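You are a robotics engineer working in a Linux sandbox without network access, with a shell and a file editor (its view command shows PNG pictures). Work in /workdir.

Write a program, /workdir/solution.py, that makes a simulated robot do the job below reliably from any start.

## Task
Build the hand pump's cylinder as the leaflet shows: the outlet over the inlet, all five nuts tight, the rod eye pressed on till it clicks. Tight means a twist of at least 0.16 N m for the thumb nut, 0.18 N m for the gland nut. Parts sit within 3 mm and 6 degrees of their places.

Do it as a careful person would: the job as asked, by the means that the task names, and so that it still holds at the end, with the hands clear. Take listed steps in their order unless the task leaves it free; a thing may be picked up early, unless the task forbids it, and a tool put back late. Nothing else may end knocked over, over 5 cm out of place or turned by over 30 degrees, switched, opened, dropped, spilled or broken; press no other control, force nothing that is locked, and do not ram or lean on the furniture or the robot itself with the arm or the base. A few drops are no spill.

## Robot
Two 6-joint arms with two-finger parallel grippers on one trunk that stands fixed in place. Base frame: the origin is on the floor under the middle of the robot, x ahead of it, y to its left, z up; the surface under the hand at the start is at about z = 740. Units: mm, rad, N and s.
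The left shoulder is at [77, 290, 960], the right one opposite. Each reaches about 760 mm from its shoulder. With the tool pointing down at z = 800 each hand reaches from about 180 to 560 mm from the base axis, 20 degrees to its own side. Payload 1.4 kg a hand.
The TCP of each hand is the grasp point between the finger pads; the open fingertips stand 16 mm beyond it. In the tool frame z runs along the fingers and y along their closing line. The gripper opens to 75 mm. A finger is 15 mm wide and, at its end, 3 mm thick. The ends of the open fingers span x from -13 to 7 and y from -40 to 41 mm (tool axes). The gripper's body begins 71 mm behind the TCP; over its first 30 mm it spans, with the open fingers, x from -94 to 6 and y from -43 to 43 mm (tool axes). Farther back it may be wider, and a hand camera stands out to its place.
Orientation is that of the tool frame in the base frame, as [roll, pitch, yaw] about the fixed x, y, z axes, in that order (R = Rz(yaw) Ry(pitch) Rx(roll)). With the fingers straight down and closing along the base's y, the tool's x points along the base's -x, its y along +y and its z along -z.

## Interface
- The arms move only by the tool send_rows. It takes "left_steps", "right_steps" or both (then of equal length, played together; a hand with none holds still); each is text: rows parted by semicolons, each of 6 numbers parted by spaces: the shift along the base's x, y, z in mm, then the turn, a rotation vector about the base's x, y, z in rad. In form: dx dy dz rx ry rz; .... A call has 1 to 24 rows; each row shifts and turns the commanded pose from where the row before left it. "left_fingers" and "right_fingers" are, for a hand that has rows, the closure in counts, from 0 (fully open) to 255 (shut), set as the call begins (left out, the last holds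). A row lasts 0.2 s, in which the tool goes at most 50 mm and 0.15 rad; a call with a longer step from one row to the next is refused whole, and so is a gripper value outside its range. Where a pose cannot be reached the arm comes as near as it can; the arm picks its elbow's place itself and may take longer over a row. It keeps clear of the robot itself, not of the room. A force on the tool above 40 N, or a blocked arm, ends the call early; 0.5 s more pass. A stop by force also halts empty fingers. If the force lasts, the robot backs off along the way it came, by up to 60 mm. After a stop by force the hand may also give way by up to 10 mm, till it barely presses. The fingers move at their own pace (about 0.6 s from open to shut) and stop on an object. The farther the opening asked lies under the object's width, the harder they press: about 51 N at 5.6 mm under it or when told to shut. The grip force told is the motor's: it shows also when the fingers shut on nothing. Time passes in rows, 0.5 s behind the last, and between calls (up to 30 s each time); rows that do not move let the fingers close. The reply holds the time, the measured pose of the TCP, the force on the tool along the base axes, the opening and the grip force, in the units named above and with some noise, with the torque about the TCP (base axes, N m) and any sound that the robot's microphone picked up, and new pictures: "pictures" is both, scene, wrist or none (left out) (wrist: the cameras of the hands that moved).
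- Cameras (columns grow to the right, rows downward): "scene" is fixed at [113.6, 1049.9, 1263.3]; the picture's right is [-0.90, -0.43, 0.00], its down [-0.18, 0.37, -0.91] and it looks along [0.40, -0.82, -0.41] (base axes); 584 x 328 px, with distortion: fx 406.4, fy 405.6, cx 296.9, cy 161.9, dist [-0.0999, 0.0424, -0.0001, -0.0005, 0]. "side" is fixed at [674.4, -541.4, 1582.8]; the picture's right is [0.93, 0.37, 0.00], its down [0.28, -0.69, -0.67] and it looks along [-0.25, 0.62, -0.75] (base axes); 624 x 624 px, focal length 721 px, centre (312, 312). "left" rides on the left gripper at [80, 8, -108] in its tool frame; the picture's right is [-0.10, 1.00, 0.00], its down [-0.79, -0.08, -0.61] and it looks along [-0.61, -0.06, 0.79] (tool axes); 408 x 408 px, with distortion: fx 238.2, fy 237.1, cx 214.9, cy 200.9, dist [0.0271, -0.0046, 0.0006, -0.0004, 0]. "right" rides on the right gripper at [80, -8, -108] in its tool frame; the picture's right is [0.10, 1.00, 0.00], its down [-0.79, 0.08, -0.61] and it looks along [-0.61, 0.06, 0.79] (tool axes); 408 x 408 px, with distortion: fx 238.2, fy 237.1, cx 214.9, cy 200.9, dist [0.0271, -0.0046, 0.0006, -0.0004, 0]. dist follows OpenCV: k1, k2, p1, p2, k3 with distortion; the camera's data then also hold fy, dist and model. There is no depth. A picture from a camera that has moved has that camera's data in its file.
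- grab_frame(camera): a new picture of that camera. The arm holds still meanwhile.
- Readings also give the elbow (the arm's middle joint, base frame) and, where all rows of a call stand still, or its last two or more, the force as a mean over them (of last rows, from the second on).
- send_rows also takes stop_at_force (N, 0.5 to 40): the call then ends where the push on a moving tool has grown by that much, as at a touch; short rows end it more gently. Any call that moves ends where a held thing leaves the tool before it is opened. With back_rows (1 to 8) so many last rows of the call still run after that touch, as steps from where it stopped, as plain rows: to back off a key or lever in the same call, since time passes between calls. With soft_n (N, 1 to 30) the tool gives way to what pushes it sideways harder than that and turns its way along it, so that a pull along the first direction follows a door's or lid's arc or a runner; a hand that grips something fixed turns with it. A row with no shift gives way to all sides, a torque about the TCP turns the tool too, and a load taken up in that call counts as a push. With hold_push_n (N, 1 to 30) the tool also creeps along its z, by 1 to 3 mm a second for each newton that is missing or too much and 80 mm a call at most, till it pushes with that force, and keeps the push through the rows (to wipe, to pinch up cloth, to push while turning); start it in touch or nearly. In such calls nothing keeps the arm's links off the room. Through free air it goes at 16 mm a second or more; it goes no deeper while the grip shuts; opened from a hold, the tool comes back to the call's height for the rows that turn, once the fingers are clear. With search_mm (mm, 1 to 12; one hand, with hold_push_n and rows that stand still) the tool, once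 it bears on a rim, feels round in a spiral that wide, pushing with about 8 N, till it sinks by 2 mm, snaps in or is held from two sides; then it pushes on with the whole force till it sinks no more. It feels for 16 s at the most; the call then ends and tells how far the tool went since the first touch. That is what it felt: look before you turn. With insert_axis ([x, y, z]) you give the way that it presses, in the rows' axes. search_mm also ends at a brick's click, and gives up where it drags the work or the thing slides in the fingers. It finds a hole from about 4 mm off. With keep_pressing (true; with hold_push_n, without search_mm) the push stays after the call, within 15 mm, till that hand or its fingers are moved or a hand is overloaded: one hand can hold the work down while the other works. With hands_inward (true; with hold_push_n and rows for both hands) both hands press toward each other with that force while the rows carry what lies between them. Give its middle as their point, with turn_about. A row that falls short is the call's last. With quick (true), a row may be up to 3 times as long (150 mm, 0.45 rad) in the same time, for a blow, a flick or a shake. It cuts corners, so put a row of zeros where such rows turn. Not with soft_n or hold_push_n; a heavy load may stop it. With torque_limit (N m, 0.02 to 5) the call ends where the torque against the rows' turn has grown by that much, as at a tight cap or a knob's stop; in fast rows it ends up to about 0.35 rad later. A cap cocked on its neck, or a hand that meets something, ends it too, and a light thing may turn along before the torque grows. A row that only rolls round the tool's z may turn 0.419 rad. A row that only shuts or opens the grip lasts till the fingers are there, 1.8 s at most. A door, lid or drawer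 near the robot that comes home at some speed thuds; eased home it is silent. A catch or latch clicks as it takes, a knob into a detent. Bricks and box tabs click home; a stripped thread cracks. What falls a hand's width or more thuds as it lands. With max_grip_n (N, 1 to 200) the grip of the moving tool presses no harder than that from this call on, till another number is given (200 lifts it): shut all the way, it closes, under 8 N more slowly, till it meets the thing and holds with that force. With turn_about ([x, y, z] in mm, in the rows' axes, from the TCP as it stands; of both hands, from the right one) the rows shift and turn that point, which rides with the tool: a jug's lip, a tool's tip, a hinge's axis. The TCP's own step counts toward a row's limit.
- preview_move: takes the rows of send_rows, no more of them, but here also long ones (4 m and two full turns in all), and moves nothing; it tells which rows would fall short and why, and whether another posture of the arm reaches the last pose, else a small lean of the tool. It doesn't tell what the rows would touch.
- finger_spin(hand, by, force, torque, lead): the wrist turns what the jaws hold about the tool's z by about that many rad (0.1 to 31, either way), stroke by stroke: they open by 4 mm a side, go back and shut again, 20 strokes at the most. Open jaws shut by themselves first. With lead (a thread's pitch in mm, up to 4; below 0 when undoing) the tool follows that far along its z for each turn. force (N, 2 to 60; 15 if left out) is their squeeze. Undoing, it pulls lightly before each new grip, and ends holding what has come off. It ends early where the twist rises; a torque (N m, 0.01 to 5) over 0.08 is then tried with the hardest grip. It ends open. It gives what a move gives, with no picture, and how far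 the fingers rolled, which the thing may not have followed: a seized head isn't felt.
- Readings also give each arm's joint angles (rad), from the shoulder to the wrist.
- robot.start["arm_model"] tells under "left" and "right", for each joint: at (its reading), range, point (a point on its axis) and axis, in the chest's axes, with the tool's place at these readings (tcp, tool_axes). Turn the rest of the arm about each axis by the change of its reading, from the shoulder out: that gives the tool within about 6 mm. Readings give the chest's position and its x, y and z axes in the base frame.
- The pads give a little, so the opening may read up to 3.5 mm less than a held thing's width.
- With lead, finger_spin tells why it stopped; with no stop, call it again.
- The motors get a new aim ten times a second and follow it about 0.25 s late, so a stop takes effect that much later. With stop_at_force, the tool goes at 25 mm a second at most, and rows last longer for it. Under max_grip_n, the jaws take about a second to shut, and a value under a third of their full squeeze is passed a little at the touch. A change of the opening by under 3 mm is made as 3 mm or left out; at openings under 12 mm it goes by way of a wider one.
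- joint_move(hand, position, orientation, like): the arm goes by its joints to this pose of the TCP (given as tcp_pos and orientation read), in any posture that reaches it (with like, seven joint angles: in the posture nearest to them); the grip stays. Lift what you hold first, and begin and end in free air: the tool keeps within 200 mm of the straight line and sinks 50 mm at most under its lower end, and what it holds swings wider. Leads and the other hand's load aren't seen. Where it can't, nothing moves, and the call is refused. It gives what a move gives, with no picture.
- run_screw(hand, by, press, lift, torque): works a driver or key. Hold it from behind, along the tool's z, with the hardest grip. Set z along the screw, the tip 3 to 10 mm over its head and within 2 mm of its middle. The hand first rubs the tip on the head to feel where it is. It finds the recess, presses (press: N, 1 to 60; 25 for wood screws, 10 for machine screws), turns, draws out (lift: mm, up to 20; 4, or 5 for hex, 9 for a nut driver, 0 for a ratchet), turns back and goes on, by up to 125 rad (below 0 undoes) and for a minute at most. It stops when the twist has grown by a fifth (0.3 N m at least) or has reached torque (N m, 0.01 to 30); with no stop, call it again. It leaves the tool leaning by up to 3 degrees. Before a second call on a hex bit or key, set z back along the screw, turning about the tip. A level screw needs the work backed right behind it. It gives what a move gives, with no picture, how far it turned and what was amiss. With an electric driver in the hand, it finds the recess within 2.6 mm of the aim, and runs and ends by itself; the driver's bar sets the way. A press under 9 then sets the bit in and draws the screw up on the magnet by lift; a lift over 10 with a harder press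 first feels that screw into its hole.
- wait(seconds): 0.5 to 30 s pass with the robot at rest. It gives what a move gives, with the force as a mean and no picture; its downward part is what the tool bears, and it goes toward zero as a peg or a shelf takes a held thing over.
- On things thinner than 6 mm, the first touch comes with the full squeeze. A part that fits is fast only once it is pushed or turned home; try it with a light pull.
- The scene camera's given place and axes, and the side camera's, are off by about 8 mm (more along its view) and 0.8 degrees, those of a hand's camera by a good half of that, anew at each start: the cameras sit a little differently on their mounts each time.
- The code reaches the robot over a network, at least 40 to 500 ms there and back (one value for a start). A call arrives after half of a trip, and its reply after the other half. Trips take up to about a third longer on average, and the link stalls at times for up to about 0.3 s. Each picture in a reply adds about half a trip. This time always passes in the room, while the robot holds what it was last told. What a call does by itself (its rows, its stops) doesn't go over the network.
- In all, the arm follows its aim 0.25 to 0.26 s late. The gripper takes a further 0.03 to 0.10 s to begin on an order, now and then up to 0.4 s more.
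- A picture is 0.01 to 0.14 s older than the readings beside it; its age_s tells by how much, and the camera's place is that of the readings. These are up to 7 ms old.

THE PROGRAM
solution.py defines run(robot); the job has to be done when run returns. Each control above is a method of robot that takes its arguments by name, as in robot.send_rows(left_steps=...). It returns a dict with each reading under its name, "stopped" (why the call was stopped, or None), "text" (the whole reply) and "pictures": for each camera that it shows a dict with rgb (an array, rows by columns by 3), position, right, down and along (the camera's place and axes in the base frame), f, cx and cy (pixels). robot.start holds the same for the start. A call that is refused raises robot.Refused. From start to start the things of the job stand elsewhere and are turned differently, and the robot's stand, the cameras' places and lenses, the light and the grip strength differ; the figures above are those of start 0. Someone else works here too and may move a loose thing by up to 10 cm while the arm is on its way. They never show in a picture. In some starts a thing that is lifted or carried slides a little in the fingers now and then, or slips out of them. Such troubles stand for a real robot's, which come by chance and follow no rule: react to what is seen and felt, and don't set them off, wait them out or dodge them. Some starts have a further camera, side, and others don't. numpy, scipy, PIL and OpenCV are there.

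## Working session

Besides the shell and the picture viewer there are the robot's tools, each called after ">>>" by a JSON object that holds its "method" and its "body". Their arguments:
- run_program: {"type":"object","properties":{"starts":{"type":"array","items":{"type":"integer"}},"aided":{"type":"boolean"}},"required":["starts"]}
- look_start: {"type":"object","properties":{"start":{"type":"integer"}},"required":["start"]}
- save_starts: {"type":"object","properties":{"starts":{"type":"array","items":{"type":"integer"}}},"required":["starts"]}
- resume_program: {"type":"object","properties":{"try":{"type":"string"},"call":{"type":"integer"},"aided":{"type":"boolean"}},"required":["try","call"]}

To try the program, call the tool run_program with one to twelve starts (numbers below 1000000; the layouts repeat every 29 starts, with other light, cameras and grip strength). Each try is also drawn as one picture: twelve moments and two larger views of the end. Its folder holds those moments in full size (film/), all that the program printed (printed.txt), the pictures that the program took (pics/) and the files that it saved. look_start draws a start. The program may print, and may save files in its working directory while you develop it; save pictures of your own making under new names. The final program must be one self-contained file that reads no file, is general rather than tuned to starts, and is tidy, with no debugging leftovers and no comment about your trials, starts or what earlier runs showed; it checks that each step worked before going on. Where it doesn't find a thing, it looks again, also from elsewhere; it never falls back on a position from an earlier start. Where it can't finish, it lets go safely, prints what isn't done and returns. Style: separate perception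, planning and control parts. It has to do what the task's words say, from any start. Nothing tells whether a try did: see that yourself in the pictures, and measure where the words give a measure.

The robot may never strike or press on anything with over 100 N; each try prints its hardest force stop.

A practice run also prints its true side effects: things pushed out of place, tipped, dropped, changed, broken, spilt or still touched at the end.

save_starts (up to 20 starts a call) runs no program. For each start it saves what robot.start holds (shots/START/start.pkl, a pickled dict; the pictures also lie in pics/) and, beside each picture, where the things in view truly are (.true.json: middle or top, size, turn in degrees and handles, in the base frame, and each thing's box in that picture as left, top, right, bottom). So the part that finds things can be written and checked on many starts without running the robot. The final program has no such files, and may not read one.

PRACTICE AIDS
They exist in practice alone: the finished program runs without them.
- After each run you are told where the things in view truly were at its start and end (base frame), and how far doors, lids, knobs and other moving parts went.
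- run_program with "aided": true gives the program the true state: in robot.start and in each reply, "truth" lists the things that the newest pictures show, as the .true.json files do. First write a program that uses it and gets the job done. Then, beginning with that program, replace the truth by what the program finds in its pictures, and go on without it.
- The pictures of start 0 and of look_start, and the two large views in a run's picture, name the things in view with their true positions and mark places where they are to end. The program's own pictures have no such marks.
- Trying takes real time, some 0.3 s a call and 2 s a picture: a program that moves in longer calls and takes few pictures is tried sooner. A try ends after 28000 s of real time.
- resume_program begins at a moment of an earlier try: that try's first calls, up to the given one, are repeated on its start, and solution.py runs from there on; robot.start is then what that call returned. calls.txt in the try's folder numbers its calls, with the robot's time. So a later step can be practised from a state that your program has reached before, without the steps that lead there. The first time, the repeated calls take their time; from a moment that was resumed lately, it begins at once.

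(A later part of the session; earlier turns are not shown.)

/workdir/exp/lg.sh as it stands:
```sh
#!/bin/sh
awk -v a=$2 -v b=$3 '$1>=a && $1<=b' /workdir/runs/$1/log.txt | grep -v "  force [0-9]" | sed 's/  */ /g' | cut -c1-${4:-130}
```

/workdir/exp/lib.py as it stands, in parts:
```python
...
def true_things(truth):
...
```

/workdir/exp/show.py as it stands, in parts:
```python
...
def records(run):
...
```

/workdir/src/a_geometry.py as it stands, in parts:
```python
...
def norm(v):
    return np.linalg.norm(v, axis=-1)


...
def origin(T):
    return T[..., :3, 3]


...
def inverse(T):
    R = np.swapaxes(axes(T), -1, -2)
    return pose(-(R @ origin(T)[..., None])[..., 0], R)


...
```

```bash
cd /workdir/exp; ./lg.sh 037_start15 370 476 150 | grep -v "spot" | cut -c1-110 | head -90
```

```text
 370 sits ((0.56), (5.0), 50) [ 0.01 -0.68 60.63]
 370 ===== 5 fit ('head',) 1147.4
 370 move head left [ 4.31 30. 0.17] from [649.13 352.54 739.99] 0 to [538. 204. 740.]
 371 hover head ((0.78), (0.7), 294)
 374 miss [-1.25 1.21 0.9 ] 0
 378 miss [ 2.04 -0.63 0.99] 0
 382 miss [-0.47 -3.13 0.92] 0
 386 miss [-0.78 1.07 0.92] 0
 387 width 19.8
 388 held ((0.71), (0.6), 301) [-0.36 -0.09 0.08 0. 0. -0. ] 19.8
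 391 put [-2.27 1.28 0.42 0. 0.01 0. ]
 393 move head left [ 2.32 10. 0.34] from [535.91 204.68 740.01] 0 to None
 394 hover head ((0.76), (1.0), 251)
 397 miss [-2.14 -0.38 0.36] 0
 401 miss [ 0.84 -1.18 0.46] 0
 402 width 19.8
 403 held ((0.71), (1.2), 268) [-0.2 -0.06 0.42 0.01 0. 0. ] 19.8
 405 rod [ 0. 0. 207.8]
 408 miss [ 0.48 -1.44 0. ] -0.02
 411 miss [-0.27 0.15 -0. ] -1.62
 412 line [ -0.11 -1.31 197.64] [0.2 0.4] [1.6, -2.3, -1.1] 19.8 
 415 surprise [ -0. 20. 19. -26. -3. 3.] [0.8, -0.2, 11.4]
 415 miss [-0.45 0.46 -0. ] 11.96
 416 line [ -0.22 0.03 167.59] [ 0.1 -0.5] [-0.4, 1.0, 6.1] 19.8 
 417 press [ -0.38 0.13 167.82] [ 0.1 -0.6] [-0.2, 0.6, 4.8] 19.8 
 418 drive [ -0.65 0. 167.48] [0.2 0. ] [1.5, -1.3, 1.5] 19.8 
 419 drive [ -0.38 0.51 167.49] [ 0. -0.3] [-0.7, 1.0, 3.2] 19.8 
 422 miss [ 0.22 -0.02 0. ] 3.88
 423 line [ -0.29 0.47 169.75] [ 0.3 -0.8] [1.2, 0.2, 11.3] 19.8 
 424 press [ -0.34 -0.52 166.08] [ 0.2 -0.7] [-1.8, 1.5, 6.2] 19.8 
 425 drive [ -0.02 -0.81 166.05] [ 0.2 -0.1] [-2.7, 0.6, 1.3] 19.8 
 426 drive [ -0.05 -0.9 166.02] [0.2 0.3] [-1.3, 1.0, 2.6] 19.8 
 429 surprise [ -0. 5. 34. -34. -5. -1.] [0.8, -0.1, 8.7]
 429 miss [ 1.15 0.27 -0. ] 10.29
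 432 miss [ 0.1 -0.99 0. ] 10.0
 435 miss [ 0.49 -0.73 0. ] 9.77
 436 line [ 0.29 -1.61 163.7 ] [ 0.1 -0.4] [-0.3, 1.4, 4.4] 19.8 
 437 press [ 0.31 -1.37 163.61] [ 0.1 -0.2] [-1.8, 1.0, 8.9] 19.8 
 438 drive [ 0.49 -1.23 163.75] [-0.1 -0.1] [-2.0, 0.4, 1.4] 19.8 
 439 drive [ 0.98 -0.31 163.7 ] [ 0. -0.4] [-2.8, 1.2, 0.2] 19.8 
 442 miss [-1.83 1.5 -0. ] -1.74
 445 miss [-0.65 0.19 0. ] -1.13
 446 line [ -0.15 1.03 163.61] [0.2 0. ] [2.3, -2.1, 1.9] 19.8 
 447 press [ -0.39 1.14 163.69] [ 0.3 -0.6] [-0.1, -0.2, 7.8] 19.8 
 448 drive [ -0.47 0.99 163.8 ] [ 0.1 -0.6] [-3.4, 0.7, 0.9] 19.8 
 449 drive [ -0.32 1.74 163.65] [ 0. -0.6] [-2.4, 2.4, 0.9] 19.8 
 452 miss [-0.06 0.49 -0. ] -1.88
 453 line [ 0.09 -2.61 163.94] [0. 0.1] [1.4, 1.2, 5.0] 19.8 
 454 press [ 0.46 -2.46 163.78] [0.1 0.1] [0.9, -0.1, 8.8] 19.8 
 455 drive [ 0.22 -1.44 163.74] [0.1 0.2] [2.1, -1.2, 1.4] 19.8 
 456 drive [ -0.38 -0.2 163.68] [-0.2 -0.6] [-1.9, 0.8, -0.4] 19.8 
 459 miss [-2.51 1.27 -0. ] -2.28
 462 miss [ 0.85 -0.31 0. ] 1.29
 465 miss [ 0.27 -0.17 0. ] -0.39
 466 line [ -0.47 2.74 164.33] [0.2 0. ] [0.3, 0.2, 2.8] 19.8 
 467 press [ -0.11 3.49 163.83] [ 0.3 -0.7] [0.2, 0.2, 7.5] 19.8 
 468 drive [ -0.34 0.31 163.8 ] [ 0. -0.1] [-2.8, 2.5, -0.4] 19.8 
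 469 drive [ 0.47 -0.1 163.54] [ 0.1 -0.3] [-2.5, 1.5, 0.2] 19.8 
 470 !! the head does not go on.
 471 surprise [12. 33. -1. 54. -8. 14.] [0.7, 3.1, 3.8]
 473 put [27.98 7.88 36.57 -0.02 -0.1 0.01]
 475 !! the head is to be looked for where it was put.
```

```bash
cd /workdir/exp; cat tr.py; ./lg.sh 037_start16 484 620 150 | grep -v "spot" | cut -c1-130 | head -70
```

```text
"""tr.py run from to kind : estimate against truth, in the foot's frame"""
from show import *
run,a,b,kind=sys.argv[1],int(sys.argv[2]),int(sys.argv[3]),sys.argv[4].replace('_',' ');F=None
for r in records(run):
    T=true_things(r[6]);F=next((P for k,P,t in T if k=='foot'),F)
    if not a<=r[0]<=b: continue
    W,v=world_of(r);tool=origin(W.pose_of(v.hand));f=W.the('foot').local
    if not W.every(kind): continue
    th=min(W.every(kind),key=lambda t:norm(W.middle_of(t)-tool));e=inverse(f)@W.pose_of(th)
    c=[(inverse(F)@P,t) for k,P,t in T if k==kind]
    s=''
    if c: P,t=min(c,key=lambda x:norm(origin(x[0])-origin(e)));s=f"true {origin(P).round(1)} tilt {t['tilt']} yaw {np.degrees(yaw_of(P)):.0f}"
    print(r[0],'est',origin(e).round(1),np.degrees(e[:2,2]).round(1),f'yaw {np.degrees(yaw_of(e)):.1f}',th.fit and round(th.fit[0],2),s,f'w{v.reading.width}')
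 484 ===== 10 fit ('thumb nut', 1) 1194.6
 484 move thumb nut left [ 2.12 10. 0.21] from [428.56 539.37 739.99] 0 to None
 485 hover thumb nut ((0.78), (0.3), 57)
 488 miss [ 0.09 -0.75 -0.46] 0
 489 width 21.7
 490 held ((0.91), (0.9), 47) [-0.53 0.02 -0.16 -0. 0. 0. ] 21.7
 493 line [-37.76 36.24 169.31] [ 0.3 -0.2] [0.1, -0.5, 5.8] 21.7 
 494 press [-37.81 36.15 169.39] [ 0.2 -0.1] [-0.7, 0.1, 1.5] 21.7 
 497 miss [ 0.52 -0.63 0. ] 0.43
 500 miss [-0.52 0.25 -0. ] 0.72
 501 line [-35.34 33.92 169.11] [ 0.2 -0.2] [-0.4, -1.1, 3.4] 21.7 
 502 press [-35.36 33.85 169.25] [ 0.2 -0.1] [-0.9, 0.8, 3.4] 21.7 
 503 drive [-34.26 33.6 165.36] [ 0.9 -0.1] [3.5, -2.1, 0.2] 21.7 
 506 released ((0.8), (0.8), 56) [-34.04 33.98 164.53]
 506 ===== 11 run down ('thumb nut', 1) 1238.0
 506 spanner 0.35 3.58
 509 miss [0.27 0.58 1.03] 0
 513 stroke 163.3 3.56 [-0.04, 0.03, 0.04] [-1.7, 0.0, 0.4] 22.0 [-0.07 0.13 0.01] [-0.01 -0.13]
 517 stroke 162.72 3.53 [0.06, 0.08, 0.07] [-1.4, -0.1, 2.2] 22.0 [-0.04 0.1 0. ] [-0.04 -0.12]
 521 moved foot [-6.9 -1.23 -0.34 0. -0. -0.09] 0.27 0.53 0.45
 521 stroke 163.4 3.53 [-0.01, 0.01, 0.08] [-1.6, 0.4, 2.0] 22.0 [-1.32 -0.21 -0.03] [-0.08 -0.11]
 525 stroke 161.8 3.53 [-0.02, 0.0, 0.06] [-1.6, 0.1, 2.0] 22.0 [1.19 0.86 0.04] [-0.09 -0.13]
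 529 moved foot [-8.04 -3.5 -0.56 0. -0. -0.03] 0.29 0.09 0.61
 529 stroke 161.79 3.53 [-0.01, 0.08, 0.04] [-3.0, 1.5, -0.3] 22.0 [-8. -3.3 -0.02] [-0.11 -0.13]
 533 stroke 161.8 3.54 [0.03, 0.1, 0.04] [-0.1, 1.0, 0.3] 22.0 [-0.83 -2.39 -0.03] [-0.11 -0.13]
 537 stroke 161.8 3.53 [0.02, 0.08, 0.1] [-0.5, 4.5, 0.8] 19.2 [ 0.19 -0.27 -0.01] [-0.12 -0.13]
 541 stroke 161.81 3.53 [0.03, 0.04, 0.08] [-0.1, 5.1, 0.2] 19.2 [-0.29 -0.39 0.01] [-0.12 -0.13]
 543 [543] stopped in row 6 (left hand): the held thing left the tool; the commanded pose is now the measured one
 545 stroke 161.81 1.62 [0.03, 0.05, 0.07] [-0.6, 0.1, 1.8] 0.0 d pose is now the measured one [ 0.06 -0.69 0.02] [-0.12 -0.13]
 548 !! the thumb nut is not between the fingers.
 548 spanner 0.35 3.58
 551 miss [ 2.89 -0.81 3.66] 0
 554 miss [ 2.36 -1.78 2. ] 0
 557 surprise [ -6. 16. 29. -46. -9. -3.] [-1.1, -0.7, 12.9]
 557 miss [-5.91 1.28 8.44] 0
 560 !! the thumb nut is not between the fingers.
 560 spanner 0.35 3.58
 563 miss [ 0.74 -0.44 -0.05] 0
 567 stroke 160.73 3.57 [0.01, 0.02, 0.07] [0.3, 4.1, 0.5] 20.6 [-0.78 0.81 0.01] [-0.12 -0.12]
 568 [568] stopped in row 1 (left hand): the held thing left the tool; the commanded pose is now the measured one
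 570 !! the thumb nut is not between the fingers.
 570 spanner 0.35 3.58
 573 miss [-0.31 0.25 -0.03] 0
 577 stroke 160.69 3.54 [0.04, 0.02, 0.05] [-1.6, 4.4, -0.8] 21.7 [-0.28 0.28 0. ] [-0.12 -0.12]
 579 [579] stopped in row 7 (left hand): the held thing left the tool; the commanded pose is now the measured one
 581 stroke 160.73 2.17 [0.03, 0.02, 0.01] [-0.2, 0.0, -0.9] 0.0 d pose is now the measured one [ 0.92 0.34 -0.08] [-0.12 -0.12]
 584 !! the thumb nut is not between the fingers.
 584 spanner 0.35 3.58
 587 miss [ 0.36 -0.01 -0.41] 0
 591 stroke 160.37 3.55 [-0.01, 0.02, 0.02] [-1.5, 2.9, 1.5] 22.4 [ 0.02 -0.19 -0.01] [-0.12 -0.11]
 595 moved foot [4.67 5.38 0.04 0. 0. 0.13] 0.38 2.44 0.58
 595 stroke 157.76 3.52 [0.0, -0.01, 0.07] [-1.5, 3.4, 2.0] 22.0 [3.93 5.36 0.15] [-0.11 -0.11]
 597 ===== 12 fit ('thumb nut', 3) 1419.5
 597 move lump right [ 8.56 50. 6.39] from [688.91 -29.06 743. ] 0 to [382. -24. 740.]
 599 surprise [ -5. -41. 76. -52. -9. -3.] [-5.2, -2.5, 1.0]
 599 hover lump None
 600 surprise [ -6. -40. 67. -43. -11. -5.] [-5.4, -2.3, 1.5]
 601 miss [-2.65 2.33 -0.87] 15.45
 602 surprise [ -1. -25. 55. -35. -1. -1.] [-1.0, -0.8, -1.2]
 603 surprise [ -2. -26. 41. -22. -3. 3.] [-4.5, -1.5, 0.5]
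 604 surprise [ -4. -28. 64. -38. -8. -3.] [3.7, 2.1, -0.9]
 604 miss [4.03 0.33 1.94] 15.45
 605 surprise [ -1. -29. 89. -52. -3. -3.] [-0.7, 0.0, -0.9]
 606 surprise [ -4. -54. 101. -56. -8. -0.] [-6.0, -2.0, 1.1]
 607 surprise [ -5. -27. 50. -36. -11. -3.] [3.6, 1.1, -0.9]
 608 surprise [ -6. -17. 37. -36. -9. -4.] [-4.8, -0.6, 9.5]
 608 miss [-2.62 0.41 -1.98] 0
 609 surprise [ -1. -46. 86. -52. -3. -1.] [0.9, 0.3, -1.8]
 610 surprise [ -4. -27. 52. -28. -7. -3.] [-3.3, -1.3, 0.8]
 611 surprise [ -5. -4. 27. -21. -10. -4.] [1.7, 1.2, 0.1]
```

```bash
cd /workdir/exp; export OMP_NUM_THREADS=1; python tr.py 037_start15 403 475 head | awk 'NR%3==1'; python show.py 037_start15 404 415 439 469 471 ; cp ../v/a.png ../v/b.png; python show.py 037_start16 517 521 525 529
```

```text
403 est [-188.3   57.6   24.4] [-0.7  1.4] yaw -49.4 0.71 true [-187.9   58.3   23. ] tilt 1 yaw -50 w19.8
408 est [  0.8   1.3 204.5] [0.1 0.1] yaw 0.2 0.79 true [  1.5   1.3 203. ] tilt 0 yaw 0 w19.8
415 est [ -0.1  -0.6 178. ] [ 0.2 -0.7] yaw -0.2 0.75 true [ -0.1  -1.4 176. ] tilt 1 yaw 0 w19.8
418 est [ -0.6   0.  167.5] [0.2 0. ] yaw -0.3 0.7 true [  0.   0. 166.] tilt 0 yaw 0 w19.8
423 est [ -0.3   0.5 169.7] [ 0.3 -0.8] yaw -0.0 0.72 true [  0.   0. 168.] tilt 1 yaw 0 w19.8
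426 est [ -0.1  -0.9 166. ] [0.2 0.3] yaw 0.2 0.73 true [ -0.1  -1.4 165. ] tilt 0 yaw 0 w19.8
435 est [  0.5  -0.4 175.8] [ 0.1 -1.2] yaw 0.1 0.75 true [  1.3  -1.5 174. ] tilt 1 yaw 0 w19.8
438 est [  0.5  -1.2 163.8] [-0.1 -0.1] yaw -0.2 0.75 true [  1.3  -1.3 163. ] tilt 0 yaw -1 w19.8
445 est [  0.    0.7 164.9] [0.1 0.7] yaw 0.1 0.73 true [  0.8   0.6 163. ] tilt 1 yaw 0 w19.8
448 est [ -0.5   1.  163.8] [ 0.1 -0.6] yaw 0.3 0.74 true [  0.   0. 162.] tilt 1 yaw 0 w19.8
453 est [  0.1  -2.6 163.9] [0.  0.1] yaw -0.2 0.74 true [  0.4  -3.4 163. ] tilt 0 yaw -1 w19.8
456 est [ -0.4  -0.2 163.7] [-0.2 -0.6] yaw -0.2 0.74 true [  0.6  -0.5 162. ] tilt 1 yaw -1 w19.8
465 est [ -0.5   2.7 165.6] [0.  0.1] yaw 0.2 0.73 true [ -0.5   2.2 164. ] tilt 0 yaw 0 w19.8
468 est [ -0.3   0.3 163.8] [ 0.  -0.1] yaw -0.0 0.74 true [  0.   0. 162.] tilt 0 yaw 0 w19.8
475 est [-215.2   78.4    0.8] [0.1 0. ] yaw 40.5 0.11 true [-86.9  40.5   0. ] tilt 85 yaw 66 w29.7
```

View /workdir/v/b.png

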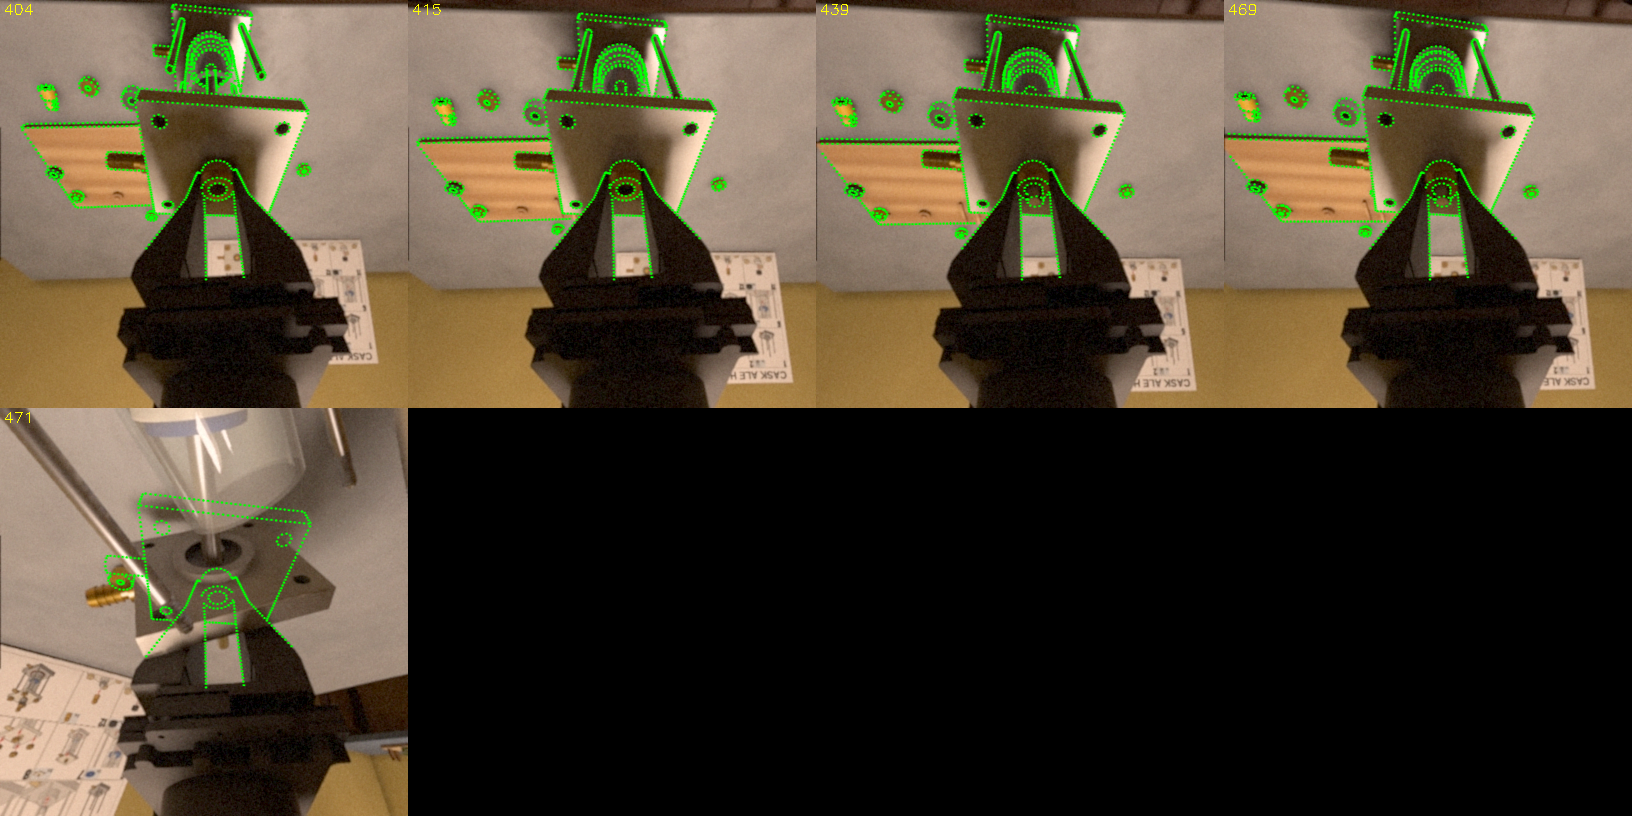

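View /workdir/v/a.png

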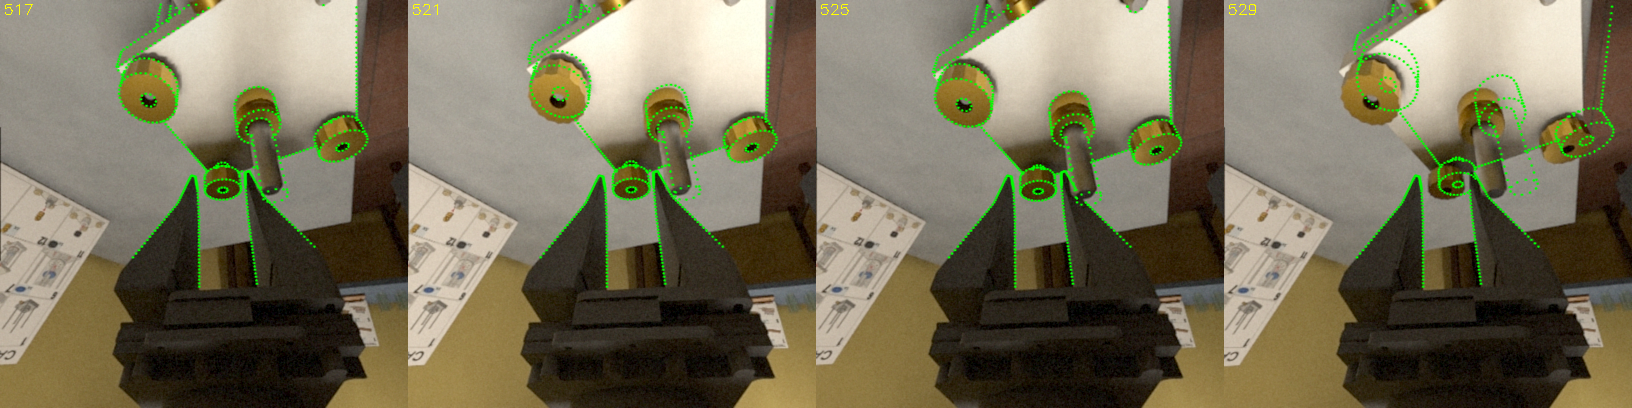

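```bash
cd /workdir/exp; export OMP_NUM_THREADS=1; cat > tt.py <<'E'
"""tt.py run from to step kinds.. : truth in the foot's frame"""
from show import *
run,a,b,st=sys.argv[1],int(sys.argv[2]),int(sys.argv[3]),int(sys.argv[4]);F=None;last=None;n=0
for r in records(run):
    T=true_things(r[6]);F=next((P for k,P,t in T if k=='foot'),F)
    if not a<=r[0]<=b: continue
    s=' | '.join(f"{k[:7]} {origin(inverse(F)@P).round().astype(int)} t{t['tilt']}".replace('  ',' ') for kind in sys.argv[5:] for k,P,t in T if k==kind.replace('_',' ') and norm(origin(inverse(F)@P)[:2])<90)
    if s!=last:
        if n%st==0: print(r[0],s)
        n+=1
    last=s
E
python tt.py 037_start15 404 470 2 head piston barrel disc; for s in 037_start10 037_start12 037_start16 037_start17 037_start18; do echo $s; sed -n "/===== 5/,/===== 6/p" ../runs/$s/log.txt | sed -n '/ rod /,$p' | grep -E "line|press|drive|surprise" | sed 's/  */ /g' | cut -c1-75| head -9; done
```

```text
404 head [ 0  1 218] t0 | piston [ 0 -1 44] t0 | barrel [ 0 0 27] t0 | disc [ 1 0 60] t0
408 head [ 2  1 203] t0 | piston [ 0 -1 44] t0 | barrel [ 0 0 27] t0 | disc [ 1 0 60] t0
412 head [ 0 -1 196] t0 | piston [ 0 -1 44] t0 | barrel [ 0 0 27] t0 | disc [ 1 0 60] t0
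416 head [ 1 -1 166] t1 | piston [ 0 -1 44] t0 | barrel [ 0 0 27] t0 | disc [ 0 -1 60] t0
419 head [ 0  0 166] t0 | piston [ 0 0 44] t0 | barrel [ 0 0 27] t0 | disc [ 0 0 60] t0
423 head [ 0  0 168] t1 | piston [ 0 -1 44] t0 | barrel [ 0 0 27] t0 | disc [ 0 -1 60] t0
425 head [ 0 -1 165] t0 | piston [ 0 -1 44] t0 | barrel [ 0 0 27] t0 | disc [ 0 -1 60] t0
432 head [ 1 -2 174] t1 | piston [ 1 0 44] t0 | barrel [ 0 0 27] t0 | disc [ 1 0 60] t0
436 head [ 1 -2 163] t0 | piston [ 0 -1 44] t0 | barrel [ 0 0 27] t0 | disc [ 1 0 60] t0
439 head [ 1 -2 162] t0 | piston [ 1 0 44] t0 | barrel [ 0 0 27] t0 | disc [ 2 0 60] t0
445 head [ 1  1 163] t1 | piston [ 1 2 45] t0 | barrel [ 0 0 27] t0 | disc [ 1 2 61] t0
447 head [ 0  0 162] t1 | piston [ 0 1 44] t0 | barrel [ 0 0 27] t0 | disc [ 1 2 60] t0
452 head [ 0 -4 163] t0 | piston [ 0 -1 44] t1 | barrel [ 0 0 27] t0 | disc [ 0 0 60] t1
455 head [ 1 -2 163] t0 | piston [ 0 -1 44] t0 | barrel [ 0 0 27] t0 | disc [ 0 0 60] t0
459 head [ 1 -1 162] t0 | piston [ 0 0 44] t0 | barrel [ 0 0 27] t0 | disc [ 0 0 60] t0
465 head [ -1  2 164] t0 | piston [ 0 3 45] t1 | barrel [ 0 0 27] t0 | disc [ 1 2 61] t1
468 head [ 0  0 162] t0 | piston [ 0 0 44] t0 | barrel [ 0 0 27] t0 | disc [ 0 0 60] t0
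037_start10
 298 line [ -0.45 -0.18 196.99] [-0.1 0.3] [2.0, -1.8, 0.0] 20.0 
 302 line [ -0.32 -0. 158.43] [0.1 0.2] [-0.2, 0.2, -1.7] 20.0 
 303 press [ -0.32 0.11 153.47] [0.2 0.2] [1.1, -0.4, -1.2] 20.0 
 304 press [ -0.02 0.02 149.4 ] [ 0.2 -0.1] [1.4, 0.2, 1.2] 20.0 
 305 press [ -0.27 0.16 149.21] [0.1 0. ] [1.4, 0.4, 6.6] 20.0 
 306 press [ -0.12 0.12 149.04] [ 0.2 -0. ] [1.3, -0.6, 5.6] 20.0 
 307 press [ -0.4 0.22 149.16] [-0. 0.1] [-0.2, 0.8, 7.1] 20.0 
 308 drive [ -0.45 0.29 149.06] [-0.2 -0.1] [-2.5, 0.3, 1.1] 20.0 
 309 press [ -0.02 0.19 149.22] [-0. -0.] [0.5, 0.5, 2.8] 20.0 
037_start12
 314 line [ -0.47 -1.05 201.65] [0. 0.] [1.8, 0.4, 4.5] 20.0 
 315 press [ -0.7 -1.1 201.82] [0. 0.] [0.1, -0.6, 4.7] 20.0 
 316 drive [ -1.09 -1.57 195.36] [-0. 1.] [0.1, 0.1, -1.8] 20.0 
 323 line [ 0.5 -0.22 163.13] [-0.2 0.2] [1.6, 0.9, 5.6] 20.0 
 324 press [ 0.13 -0.21 163.13] [-0.4 0.4] [1.1, -1.3, 4.2] 20.0 
 325 drive [ -0.21 -0.13 163.31] [-0.4 0.1] [-1.6, 1.9, -0.5] 20.0 
 326 drive [ -0.69 1.4 156.79] [0.4 0.1] [-1.1, 0.8, -2.0] 20.0 
 327 press [ -0.9 1.44 151.13] [0.5 0. ] [1.0, -1.0, -1.2] 20.0 
 328 press [ -0.69 1.13 145.97] [ 0.5 -0.4] [0.5, 0.0, -1.9] 20.0 
037_start16
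 305 line [ 0.04 -0.51 194.28] [0.3 0.4] [3.4, 0.1, -0.5] 19.9 
 315 line [ 0.76 -0.25 159. ] [0.3 0.3] [2.6, -0.5, -1.3] 19.9 
 316 press [ 0.03 -0.4 153.14] [0.4 0.1] [1.1, -0.3, -1.0] 19.9 
 317 press [ 0.17 -0.63 150.27] [-0.1 -0.2] [0.1, 0.8, 3.3] 19.9 
 318 press [ -0.14 -0.48 150.07] [-0.2 -0. ] [1.1, 0.6, 6.0] 19.9 
 319 press [ 0.11 -0.79 149.99] [-0.2 0. ] [-0.6, 0.6, 5.5] 19.9 
 320 press [ 0.04 -0.72 150.03] [-0.2 0. ] [-1.4, 1.3, 7.3] 19.9 
 321 drive [ -0.09 -0.59 143.67] [0.2 0.5] [2.1, -0.9, -0.7] 19.9 
 322 press [ -0.08 -0.42 139.03] [0.2 0.2] [0.1, -0.2, 0.1] 19.9 
037_start17
 488 line [ 0.19 0.81 194.6 ] [0.4 0.3] [1.5, -2.2, -1.0] 19.7 
 492 line [ 0.15 0.15 159.55] [0. 0.2] [1.0, -0.8, -1.8] 19.7 
 493 press [ 0.05 0.52 156.99] [-0.1 0. ] [1.0, 0.4, -0.7] 19.7 
 494 press [ -0.23 -0.21 151.5 ] [0.1 0.1] [-0.3, -0.5, -1.8] 19.7 
 495 press [ 0.26 -0.15 149.42] [ 0.3 -0. ] [0.3, -1.6, 4.9] 19.7 
 496 press [ -0.42 -0.12 148.97] [0.3 0.1] [0.5, -1.1, 8.2] 19.7 
 497 press [ -0.79 0.16 148.92] [0.3 0.2] [1.6, -1.2, 9.1] 19.7 
 498 press [ 0.22 -0.1 149.14] [0.4 0.1] [0.0, -1.1, 9.2] 19.7 
 499 drive [ 0.68 0.37 149.53] [ 0. -0.1] [-1.6, 1.8, 0.0] 19.7 
037_start18
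 546 line [ 0.67 -1.02 195.27] [-0. 0.7] [1.9, -1.2, -0.2] 19.6 
 553 line [ 0.45 0.15 157.59] [-0.1 0.3] [-0.6, -0.9, 0.2] 19.6 
 554 press [ 0.32 0.06 153.63] [-0.1 -0. ] [0.4, 0.1, -1.2] 19.6 
 555 press [ 0.31 0.19 149.64] [-0. -0.] [-0.8, 0.9, 1.4] 19.6 
 556 press [ 0.4 0.53 142.71] [0.3 0.1] [1.5, -0.7, -0.7] 19.6 
 557 press [ 0.39 0.36 138.33] [0.1 0.2] [0.6, 1.1, 5.9] 19.6 
```

```bash
cd /workdir/exp; export OMP_NUM_THREADS=1; ./lg.sh 037_start17 1128 1252 150 | grep -v "spot\|miss" | cut -c1-100 | awk 'NR<36 || NR%8==0'; python tt.py 037_start17 1140 1250 6 gland_nut gland_seal piston head; python show.py 037_start17 1153:gland_seal:50r 1200:gland_nut:50r 1245:gland_nut:50r 1255:gland_nut:50r
```

```text
1128 line [ 0.27 0.25 204.97] [0.6 0. ] [-0.1, 0.0, 1.4] 18.4 
1129 press [ 0.79 0.99 205.12] [ 0.6 -0.1] [-1.2, -0.1, 2.6] 18.4 
1130 drive [ -0.22 0.24 204.98] [0.5 0.2] [-2.1, 0.4, 0.8] 18.4 
1131 drive [ 0.33 0.43 204.75] [ 0.5 -0.2] [-2.0, 2.4, -0.2] 18.4 
1135 line [ 0.55 0.58 204.99] [0.4 0.2] [1.0, -1.5, 1.3] 18.4 
1136 press [ 1.13 1.15 204.71] [0.4 0.1] [-1.1, 0.1, 5.2] 18.4 
1137 drive [ 0.51 0.44 204.58] [ 0.7 -0.1] [2.6, -1.7, 2.0] 18.4 
1138 drive [ 0.77 0.76 204.44] [ 0.5 -0. ] [-1.5, 0.9, -0.3] 18.4 
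1140 press [ 0.99 1.58 204.32] [ 0.6 -0.3] [-0.1, 0.4, 1.8] 18.0 
1141 press [ 0.99 1.96 203.57] [ 0.6 -0.2] [-0.6, 0.5, 5.6] 18.0 
1142 press [ 1.26 2.09 202.96] [ 0.6 -0.3] [-1.8, 1.6, 9.1] 18.0 
1143 press [ 1.22 2.61 200.54] [ 0.6 -0.4] [-1.1, 1.8, 11.5] 18.0 
1144 press [ 1.21 2.84 198.91] [ 0.5 -0.8] [-1.8, 2.1, 14.1] 18.0 
1145 press [ 1.48 2.89 194.11] [ 0.8 -0.5] [-1.7, 2.4, 14.5] 18.0 
1146 press [ 1.35 2.89 186.09] [ 0.6 -0.9] [-1.6, 1.3, 12.8] 18.0 
1147 press [ 1.44 2.66 178.69] [ 0.7 -0.8] [-2.7, 2.5, 16.0] 18.0 
1148 press [ 1.45 2.6 178.73] [ 0.6 -1. ] [-3.2, 2.6, 17.0] 18.0 
1149 moved foot [-2.31 1.55 -3.22 0.01 0.01 0. ] 0.59 15.94 0.72
1149 press [ 1.54 2.32 178.72] [ 0.6 -1.3] [-3.7, 2.9, 19.7] 18.0 
1151 [1151] left hand out of reach, approached as far as the arm can: row 1 (row 1: the arm can't ta
1153 released ((0.84), (8.3), 45) [ -0.44 0.54 181.04]
1153 ===== 16 fit ('gland nut',) 2968.5
1153 move gland nut right [4. 0. 0.19] from [ 425.42 -460.77 740.11] 0 to [ 334. -108. 740.]
1154 surprise [ 4. 2. -5. 0. 12. 33.] [2.2, 0.4, 0.8]
1155 hover gland nut ((0.69), (0.7), 77)
1156 surprise [ -8. -16. 26. -3. 9. 7.] [0.1, 0.5, 0.5]
1158 surprise [ 0. -22. 31. -11. 2. -2.] [-0.1, 0.3, -0.9]
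1159 surprise [ -7. -23. 37. -7. 8. 4.] [0.2, 1.3, 1.4]
1160 surprise [ -2. -27. 33. -6. 9. 4.] [0.2, 0.0, 1.0]
1161 surprise [ -2. -15. 29. -10. 7. 2.] [0.5, 0.3, 0.3]
1162 width 28.6
1163 held ((0.76), (0.4), 74) [-0.02 -0.03 -0.01 -0. -0. 0. ] 28.6
1166 put [ 6.68 1.85 -0.73 0.01 -0. 0.01]
1168 move gland nut left [ 2.11 10. 0.24] from [ 339.95 -106.13 740. ] 0 to None
1170 hover gland nut ((0.59), (2.1), 72)
1176 surprise [ 1. -5. 8. -3. 4. 30.] [0.9, -0.1, 0.9]
1186 surprise [ 2. -3. 5. -2. 7. 34.] [0.0, 0.3, 0.6]
1195 press [ -0.33 0.07 185.38] [-0.6 -0.8] [0.5, -0.8, 9.6] 28.9 
1203 press [ -0.82 0.05 179. ] [-0.5 -0.5] [-1.2, 1.3, 7.5] 28.9 
1211 press [ -0.34 0.15 179.03] [-0.5 -0.4] [0.3, 0.0, 13.1] 28.9 
1219 press [ 0.11 0.19 178.8 ] [-0.7 -0.3] [1.5, -1.1, 17.6] 28.9 
1227 press [ -0.76 0.48 179.27] [-0.7 -0.5] [-0.8, 0.4, 15.7] 28.9 
1235 drive [ -0.87 0.29 179.8 ] [-0.6 -0.5] [-2.3, 1.7, 0.2] 28.9 
1243 press [ -0.58 0.29 179.82] [-0.4 -0.5] [1.1, -1.3, 5.6] 28.9 
1251 surprise [ 5. 5. -14. 14. -6. 26.] [0.4, 0.0, 0.0]
1140 gland s [ -1 -1 204] t1 | piston [-1 0 44] t0 | head [ -1  0 137] t0
1146 gland s [ 0  1 186] t1 | piston [-1 0 44] t0 | head [ -1  0 137] t0
1191 gland n [ 0  1 188] t180 | gland s [ -1  0 179] t2 | piston [-1 0 44] t0 | head [ -1  0 137] t0
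1198 gland n [ -1  0 177] t180 | gland s [ -1  0 172] t0 | piston [-1 0 44] t0 | head [ -1  0 137] t0
1210 gland n [ -1  0 177] t179 | gland s [ -1  0 172] t0 | piston [-1 0 44] t0 | head [ -1  0 137] t0
1218 gland n [ 0  1 177] t180 | gland s [ -1  0 172] t0 | piston [-1 0 44] t0 | head [ -1  0 137] t0
1226 gland n [ -1  0 177] t180 | gland s [ -1 -1 172] t0 | piston [-1 0 44] t0 | head [ -1  0 137] t0
1242 gland n [ -1  0 177] t179 | gland s [ -1 -1 172] t0 | piston [-1 -1 44] t0 | head [ -1  0 137] t0
```

View /workdir/v/a.png

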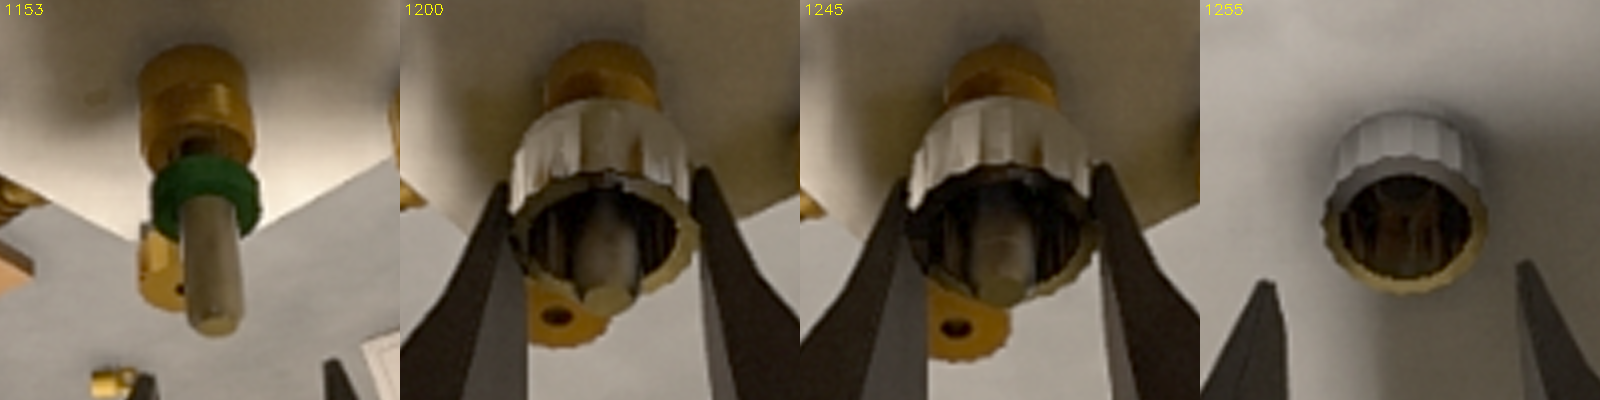

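```bash
cd /workdir/exp; f(){ ./lg.sh $1 $2 $3 150 | grep -v "spot\|large\|fits" | cut -c1-105; echo; }; f 037_start12 100 128; f 037_start12 840 860;  f 037_start12 1006 1030; f 037_start12 1160 1186
```

```text
 100 tow [-3.86 5.98 0.53 -0.02 -0.05 0.01] [2.3, -0.3, -7.8] 5.6
 105 foot 0.41 [-1.66 0.15 -0.03 0. 0. 0.02]
 105 move ball right [11.83 30. 0.31] from [ 644.12 -207.09 740.04] 0 to [ 358. -120. 740.]
 107 hover ball ((0.76), (0.8), 23)
 110 miss [-1.51 0.8 -1.88] 0
 113 miss [ 2.95 -0.58 3.41] 16.5
 116 miss [-4.46 -0.93 -4.48] 16.5
 120 miss [4.52 3.28 6.44] 0
 124 miss [ 1.96 -2.77 1.36] 0
 127 miss [-3.96 -0.71 -8.91] 16.5
 128 !! the ball cannot be reached as it seemed.

 840 ===== 15 fit ('gland seal',) 1978.0
 840 move gland seal left [ 3.26 20. 0.46] from [486.66 1.61 760.13] 0 to None
 842 surprise [ 9. 11. -38. 32. 15. -12.] [-1.1, 0.8, 0.0]
 842 hover gland seal ((0.91), (0.2), 54)
 843 surprise [ 9. 2. -20. 29. 14. -14.] [0.1, -0.9, 0.7]
 844 miss [-0.36 2.39 -4.11] 0
 847 miss [2.56 0.71 1.48] 0
 850 miss [-2.91 0.46 -3.92] 0
 852 surprise [ 6. 13. -33. 16. 7. -10.] [-0.4, -0.3, 1.1]
 853 miss [ 1.25 -0.37 3.05] 0
 856 miss [-6.01 1.79 -4.44] 0
 859 miss [ 1.82 -2.19 3.2 ] 0
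 860 !! the gland seal cannot be reached as it seemed.

1006 ===== 19 fit ('buffer',) 2330.2
1006 move buffer left [ 2.75 20. 0.35] from [ 417.14 -100.16 752.14] 0 to None
1007 surprise [ 11. 8. -34. 35. 27. 22.] [-3.1, 4.3, 0.6]
1007 hover buffer ((0.81), (0.4), 64)
1010 miss [ 2.04 0.91 -0.55] 0
1011 surprise [ 2. 7. -31. 30. 2. 4.] [-0.1, 0.3, -1.2]
1012 surprise [ 6. 3. -38. 28. 11. 14.] [-2.3, 2.0, 0.2]
1013 surprise [ 7. 10. -20. 27. 9. 11.] [-0.3, 0.6, 0.3]
1014 surprise [ 6. 9. -15. 33. 9. 11.] [-0.3, -0.3, 1.6]
1014 miss [ 4.26 -2.89 2.31] 0
1015 surprise [ 3. 12. -37. 33. 0. 2.] [-0.8, -0.1, -1.0]
1017 miss [-2.59 3.13 -5.49] 11.03
1018 surprise [ 3. 7. -17. 29. 1. 1.] [0.3, -0.7, -1.4]
1019 surprise [ 6. 0. -37. 32. 6. 11.] [-1.2, 1.8, 0.9]
1021 miss [ 3.12 -2.51 2.91] 0
1023 surprise [ 4. 6. -27. 23. 10. 14.] [-0.2, -0.1, 1.1]
1024 miss [-4.47 3.4 -6.32] 11.03
1025 surprise [ 1. 6. -20. 26. -1. 1.] [-0.3, 0.6, -1.6]
1026 surprise [ 3. 3. -27. 20. 6. 9.] [-0.5, -0.1, 0.7]
1028 miss [ 2.92 -2.92 7.12] 0
1029 surprise [ 2. 9. -16. 31. 1. 3.] [1.7, -2.8, -0.5]
1029 !! the buffer cannot be reached as it seemed.
1030 surprise [ -5. 13. -37. 24. -19. 2.] [2.2, -1.8, -1.0]

1160 width 16.8
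1161 held ((0.59), (4.8), 80) [ 1.24 -0.06 0.49 0. 0.06 0. ] 16.8
1164 put [-0.67 0.17 0.11 -0. 0. -0.02]
1166 move eye left [ 11.41 -57. 0.56] from [503.21 395.6 748.87] 90 to None
1167 surprise [ 7. -17. 14. -5. 31. 23.] [3.1, 0.5, -1.5]
1167 hover eye ((0.57), (2.7), 85)
1169 miss [ 0.13 8.95 -1.57] 17.35
1170 surprise [ 5. -19. 34. 7. -4. 24.] [0.8, -0.7, -1.4]
1172 surprise [11. -7. 5. -2. -4. 25.] [-0.8, 0.4, 1.7]
1172 miss [-1.8 3.33 -0.84] 17.35
1173 surprise [ 5. -16. 28. 11. -6. 24.] [0.7, 0.2, -1.4]
1175 miss [ 2.48 -7.92 1.28] 17.35
1176 surprise [ -0. -17. 32. 5. -1. 28.] [-0.6, 0.3, -0.9]
1178 miss [ 0.29 -3.63 1.29] 17.35
1179 surprise [ 1. -9. 28. 2. 1. -1.] [0.5, 0.5, -1.2]
1182 surprise [-4. 0. -2. 4. 25. 23.] [-0.2, -0.5, 0.4]
1182 miss [ 0.94 -5.66 0.49] 0
1183 surprise [ -1. -15. 25. 5. 37. 27.] [0.0, 0.2, -1.3]
1185 miss [-6.17 8.69 -3.82] 17.35
1186 surprise [ 8. -16. 35. -5. -6. 24.] [0.1, -1.0, -1.1]
1186 !! the eye cannot be reached as it seemed.
```

```bash
cd /workdir/exp; f(){ ./lg.sh $1 $2 $3 150 | grep -v "spot\|large\|fits\|surprise" | cut -c1-105; echo; }; f 037_start18 1223 1235; f 037_start18 1306 1497
```

```text
1223 ===== 19 fit ('buffer',) 3142.1
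1223 move buffer right [ 5.25 -10. 1.17] from [ 425.13 -267.81 747.27] 19 to [358. -84. 752.]
1225 hover buffer ((0.43), (1.1), 58)
1227 miss [5.65 1.68 0.16] 15.49
1231 miss [ 1.28 -0.52 0.55] 0
1232 width 0.0
1234 !! the buffer was not gripped.

1306 released ((0.64), (2.1), 52) [ -0.19 -0.19 180.32]
1306 ===== 20 fit ('eye',) 3339.9
1306 move eye right [ 8.57 -57. 0.93] from [ 595.33 -118.98 748.12] 88 to [ 489.14 -107.14 761. ]
1308 hover eye ((0.72), (7.8), 89)
1310 miss [ 2.13 -3.66 -3.33] 17.68
1314 miss [-5.7 -2.04 -0.35] 0
1317 miss [4.5 0.07 2.73] 17.68
1320 miss [ 1.89 5.9 -0.94] 17.68
1323 miss [ 6.26 -4.45 12.49] 17.68
1327 miss [-5. -1.42 -0.34] 0
1328 !! the eye cannot be reached as it seemed.
1335 move eye right [ 8.58 -57. 0.92] from [ 594.97 -119.53 748.2 ] 88 to [ 489.14 -107.14 761. ]
1336 hover eye ((0.74), (4.7), 90)
1339 miss [-2.89 -0.36 -0.13] 0
1342 miss [ 2.73 -1.96 -1.16] 17.62
1345 miss [1.85 2.57 1.89] 17.62
1349 miss [-2.32 -0.49 0.29] 0
1350 width 16.9
1351 held ((0.66), (1.4), 77) [ 0.19 0.18 0.04 0. -0.03 -0.01] 16.9
1354 put [ 0.63 -3.26 6.91 -0.01 -0.01 0. ]
1356 !! the eye is to be looked for where it was put.
1414 move eye left [ 11.36 -57. 0.47] from [486.01 -95.79 764.17] 101 to None
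1417 hover eye ((0.64), (7.1), 80)
1420 miss [ 3.68 -3.55 6.41] 0
1423 miss [4.99 2.93 5.59] 17.6
1427 miss [-2.51 -1.86 0.58] 0
1430 miss [-2.92 0.9 -0.9 ] 17.6
1434 miss [ 1.59 -3.41 3.49] 0
1438 miss [-3.12 4.31 -2.26] 0
1439 !! the eye cannot be reached as it seemed.
1446 move eye left [ 11.43 -57. 0.54] from [485.54 -94.76 764.55] 104 to None
1447 hover eye ((0.78), (4.6), 83)
1450 miss [ 3.75 -2.44 7.56] 0
1454 miss [ 2.02 -1.1 4.84] 0
1457 miss [-5.75 4.22 -4.12] 18.02
1461 miss [ 4.35 -4.38 5.91] 0
1465 miss [ 2.5 -2.36 6.13] 0
1469 miss [3.4 3.01 4.32] 0
1470 !! the eye cannot be reached as it seemed.
1477 move eye left [ 11.29 -57. 0.4 ] from [484.39 -95.65 764.89] 101 to None
1478 hover eye ((0.72), (11.6), 84)
1480 miss [1.89 7.59 1.01] 18.04
1483 miss [ 2.28 -6.73 4.91] 18.04
1486 miss [ 1.38 -2.93 2.45] 18.04
1490 miss [ 1.41 -1.17 3. ] 0
1494 miss [-0.27 -1.08 1.97] 0
1495 width 31.5
1497 !! the eye was not gripped.
```

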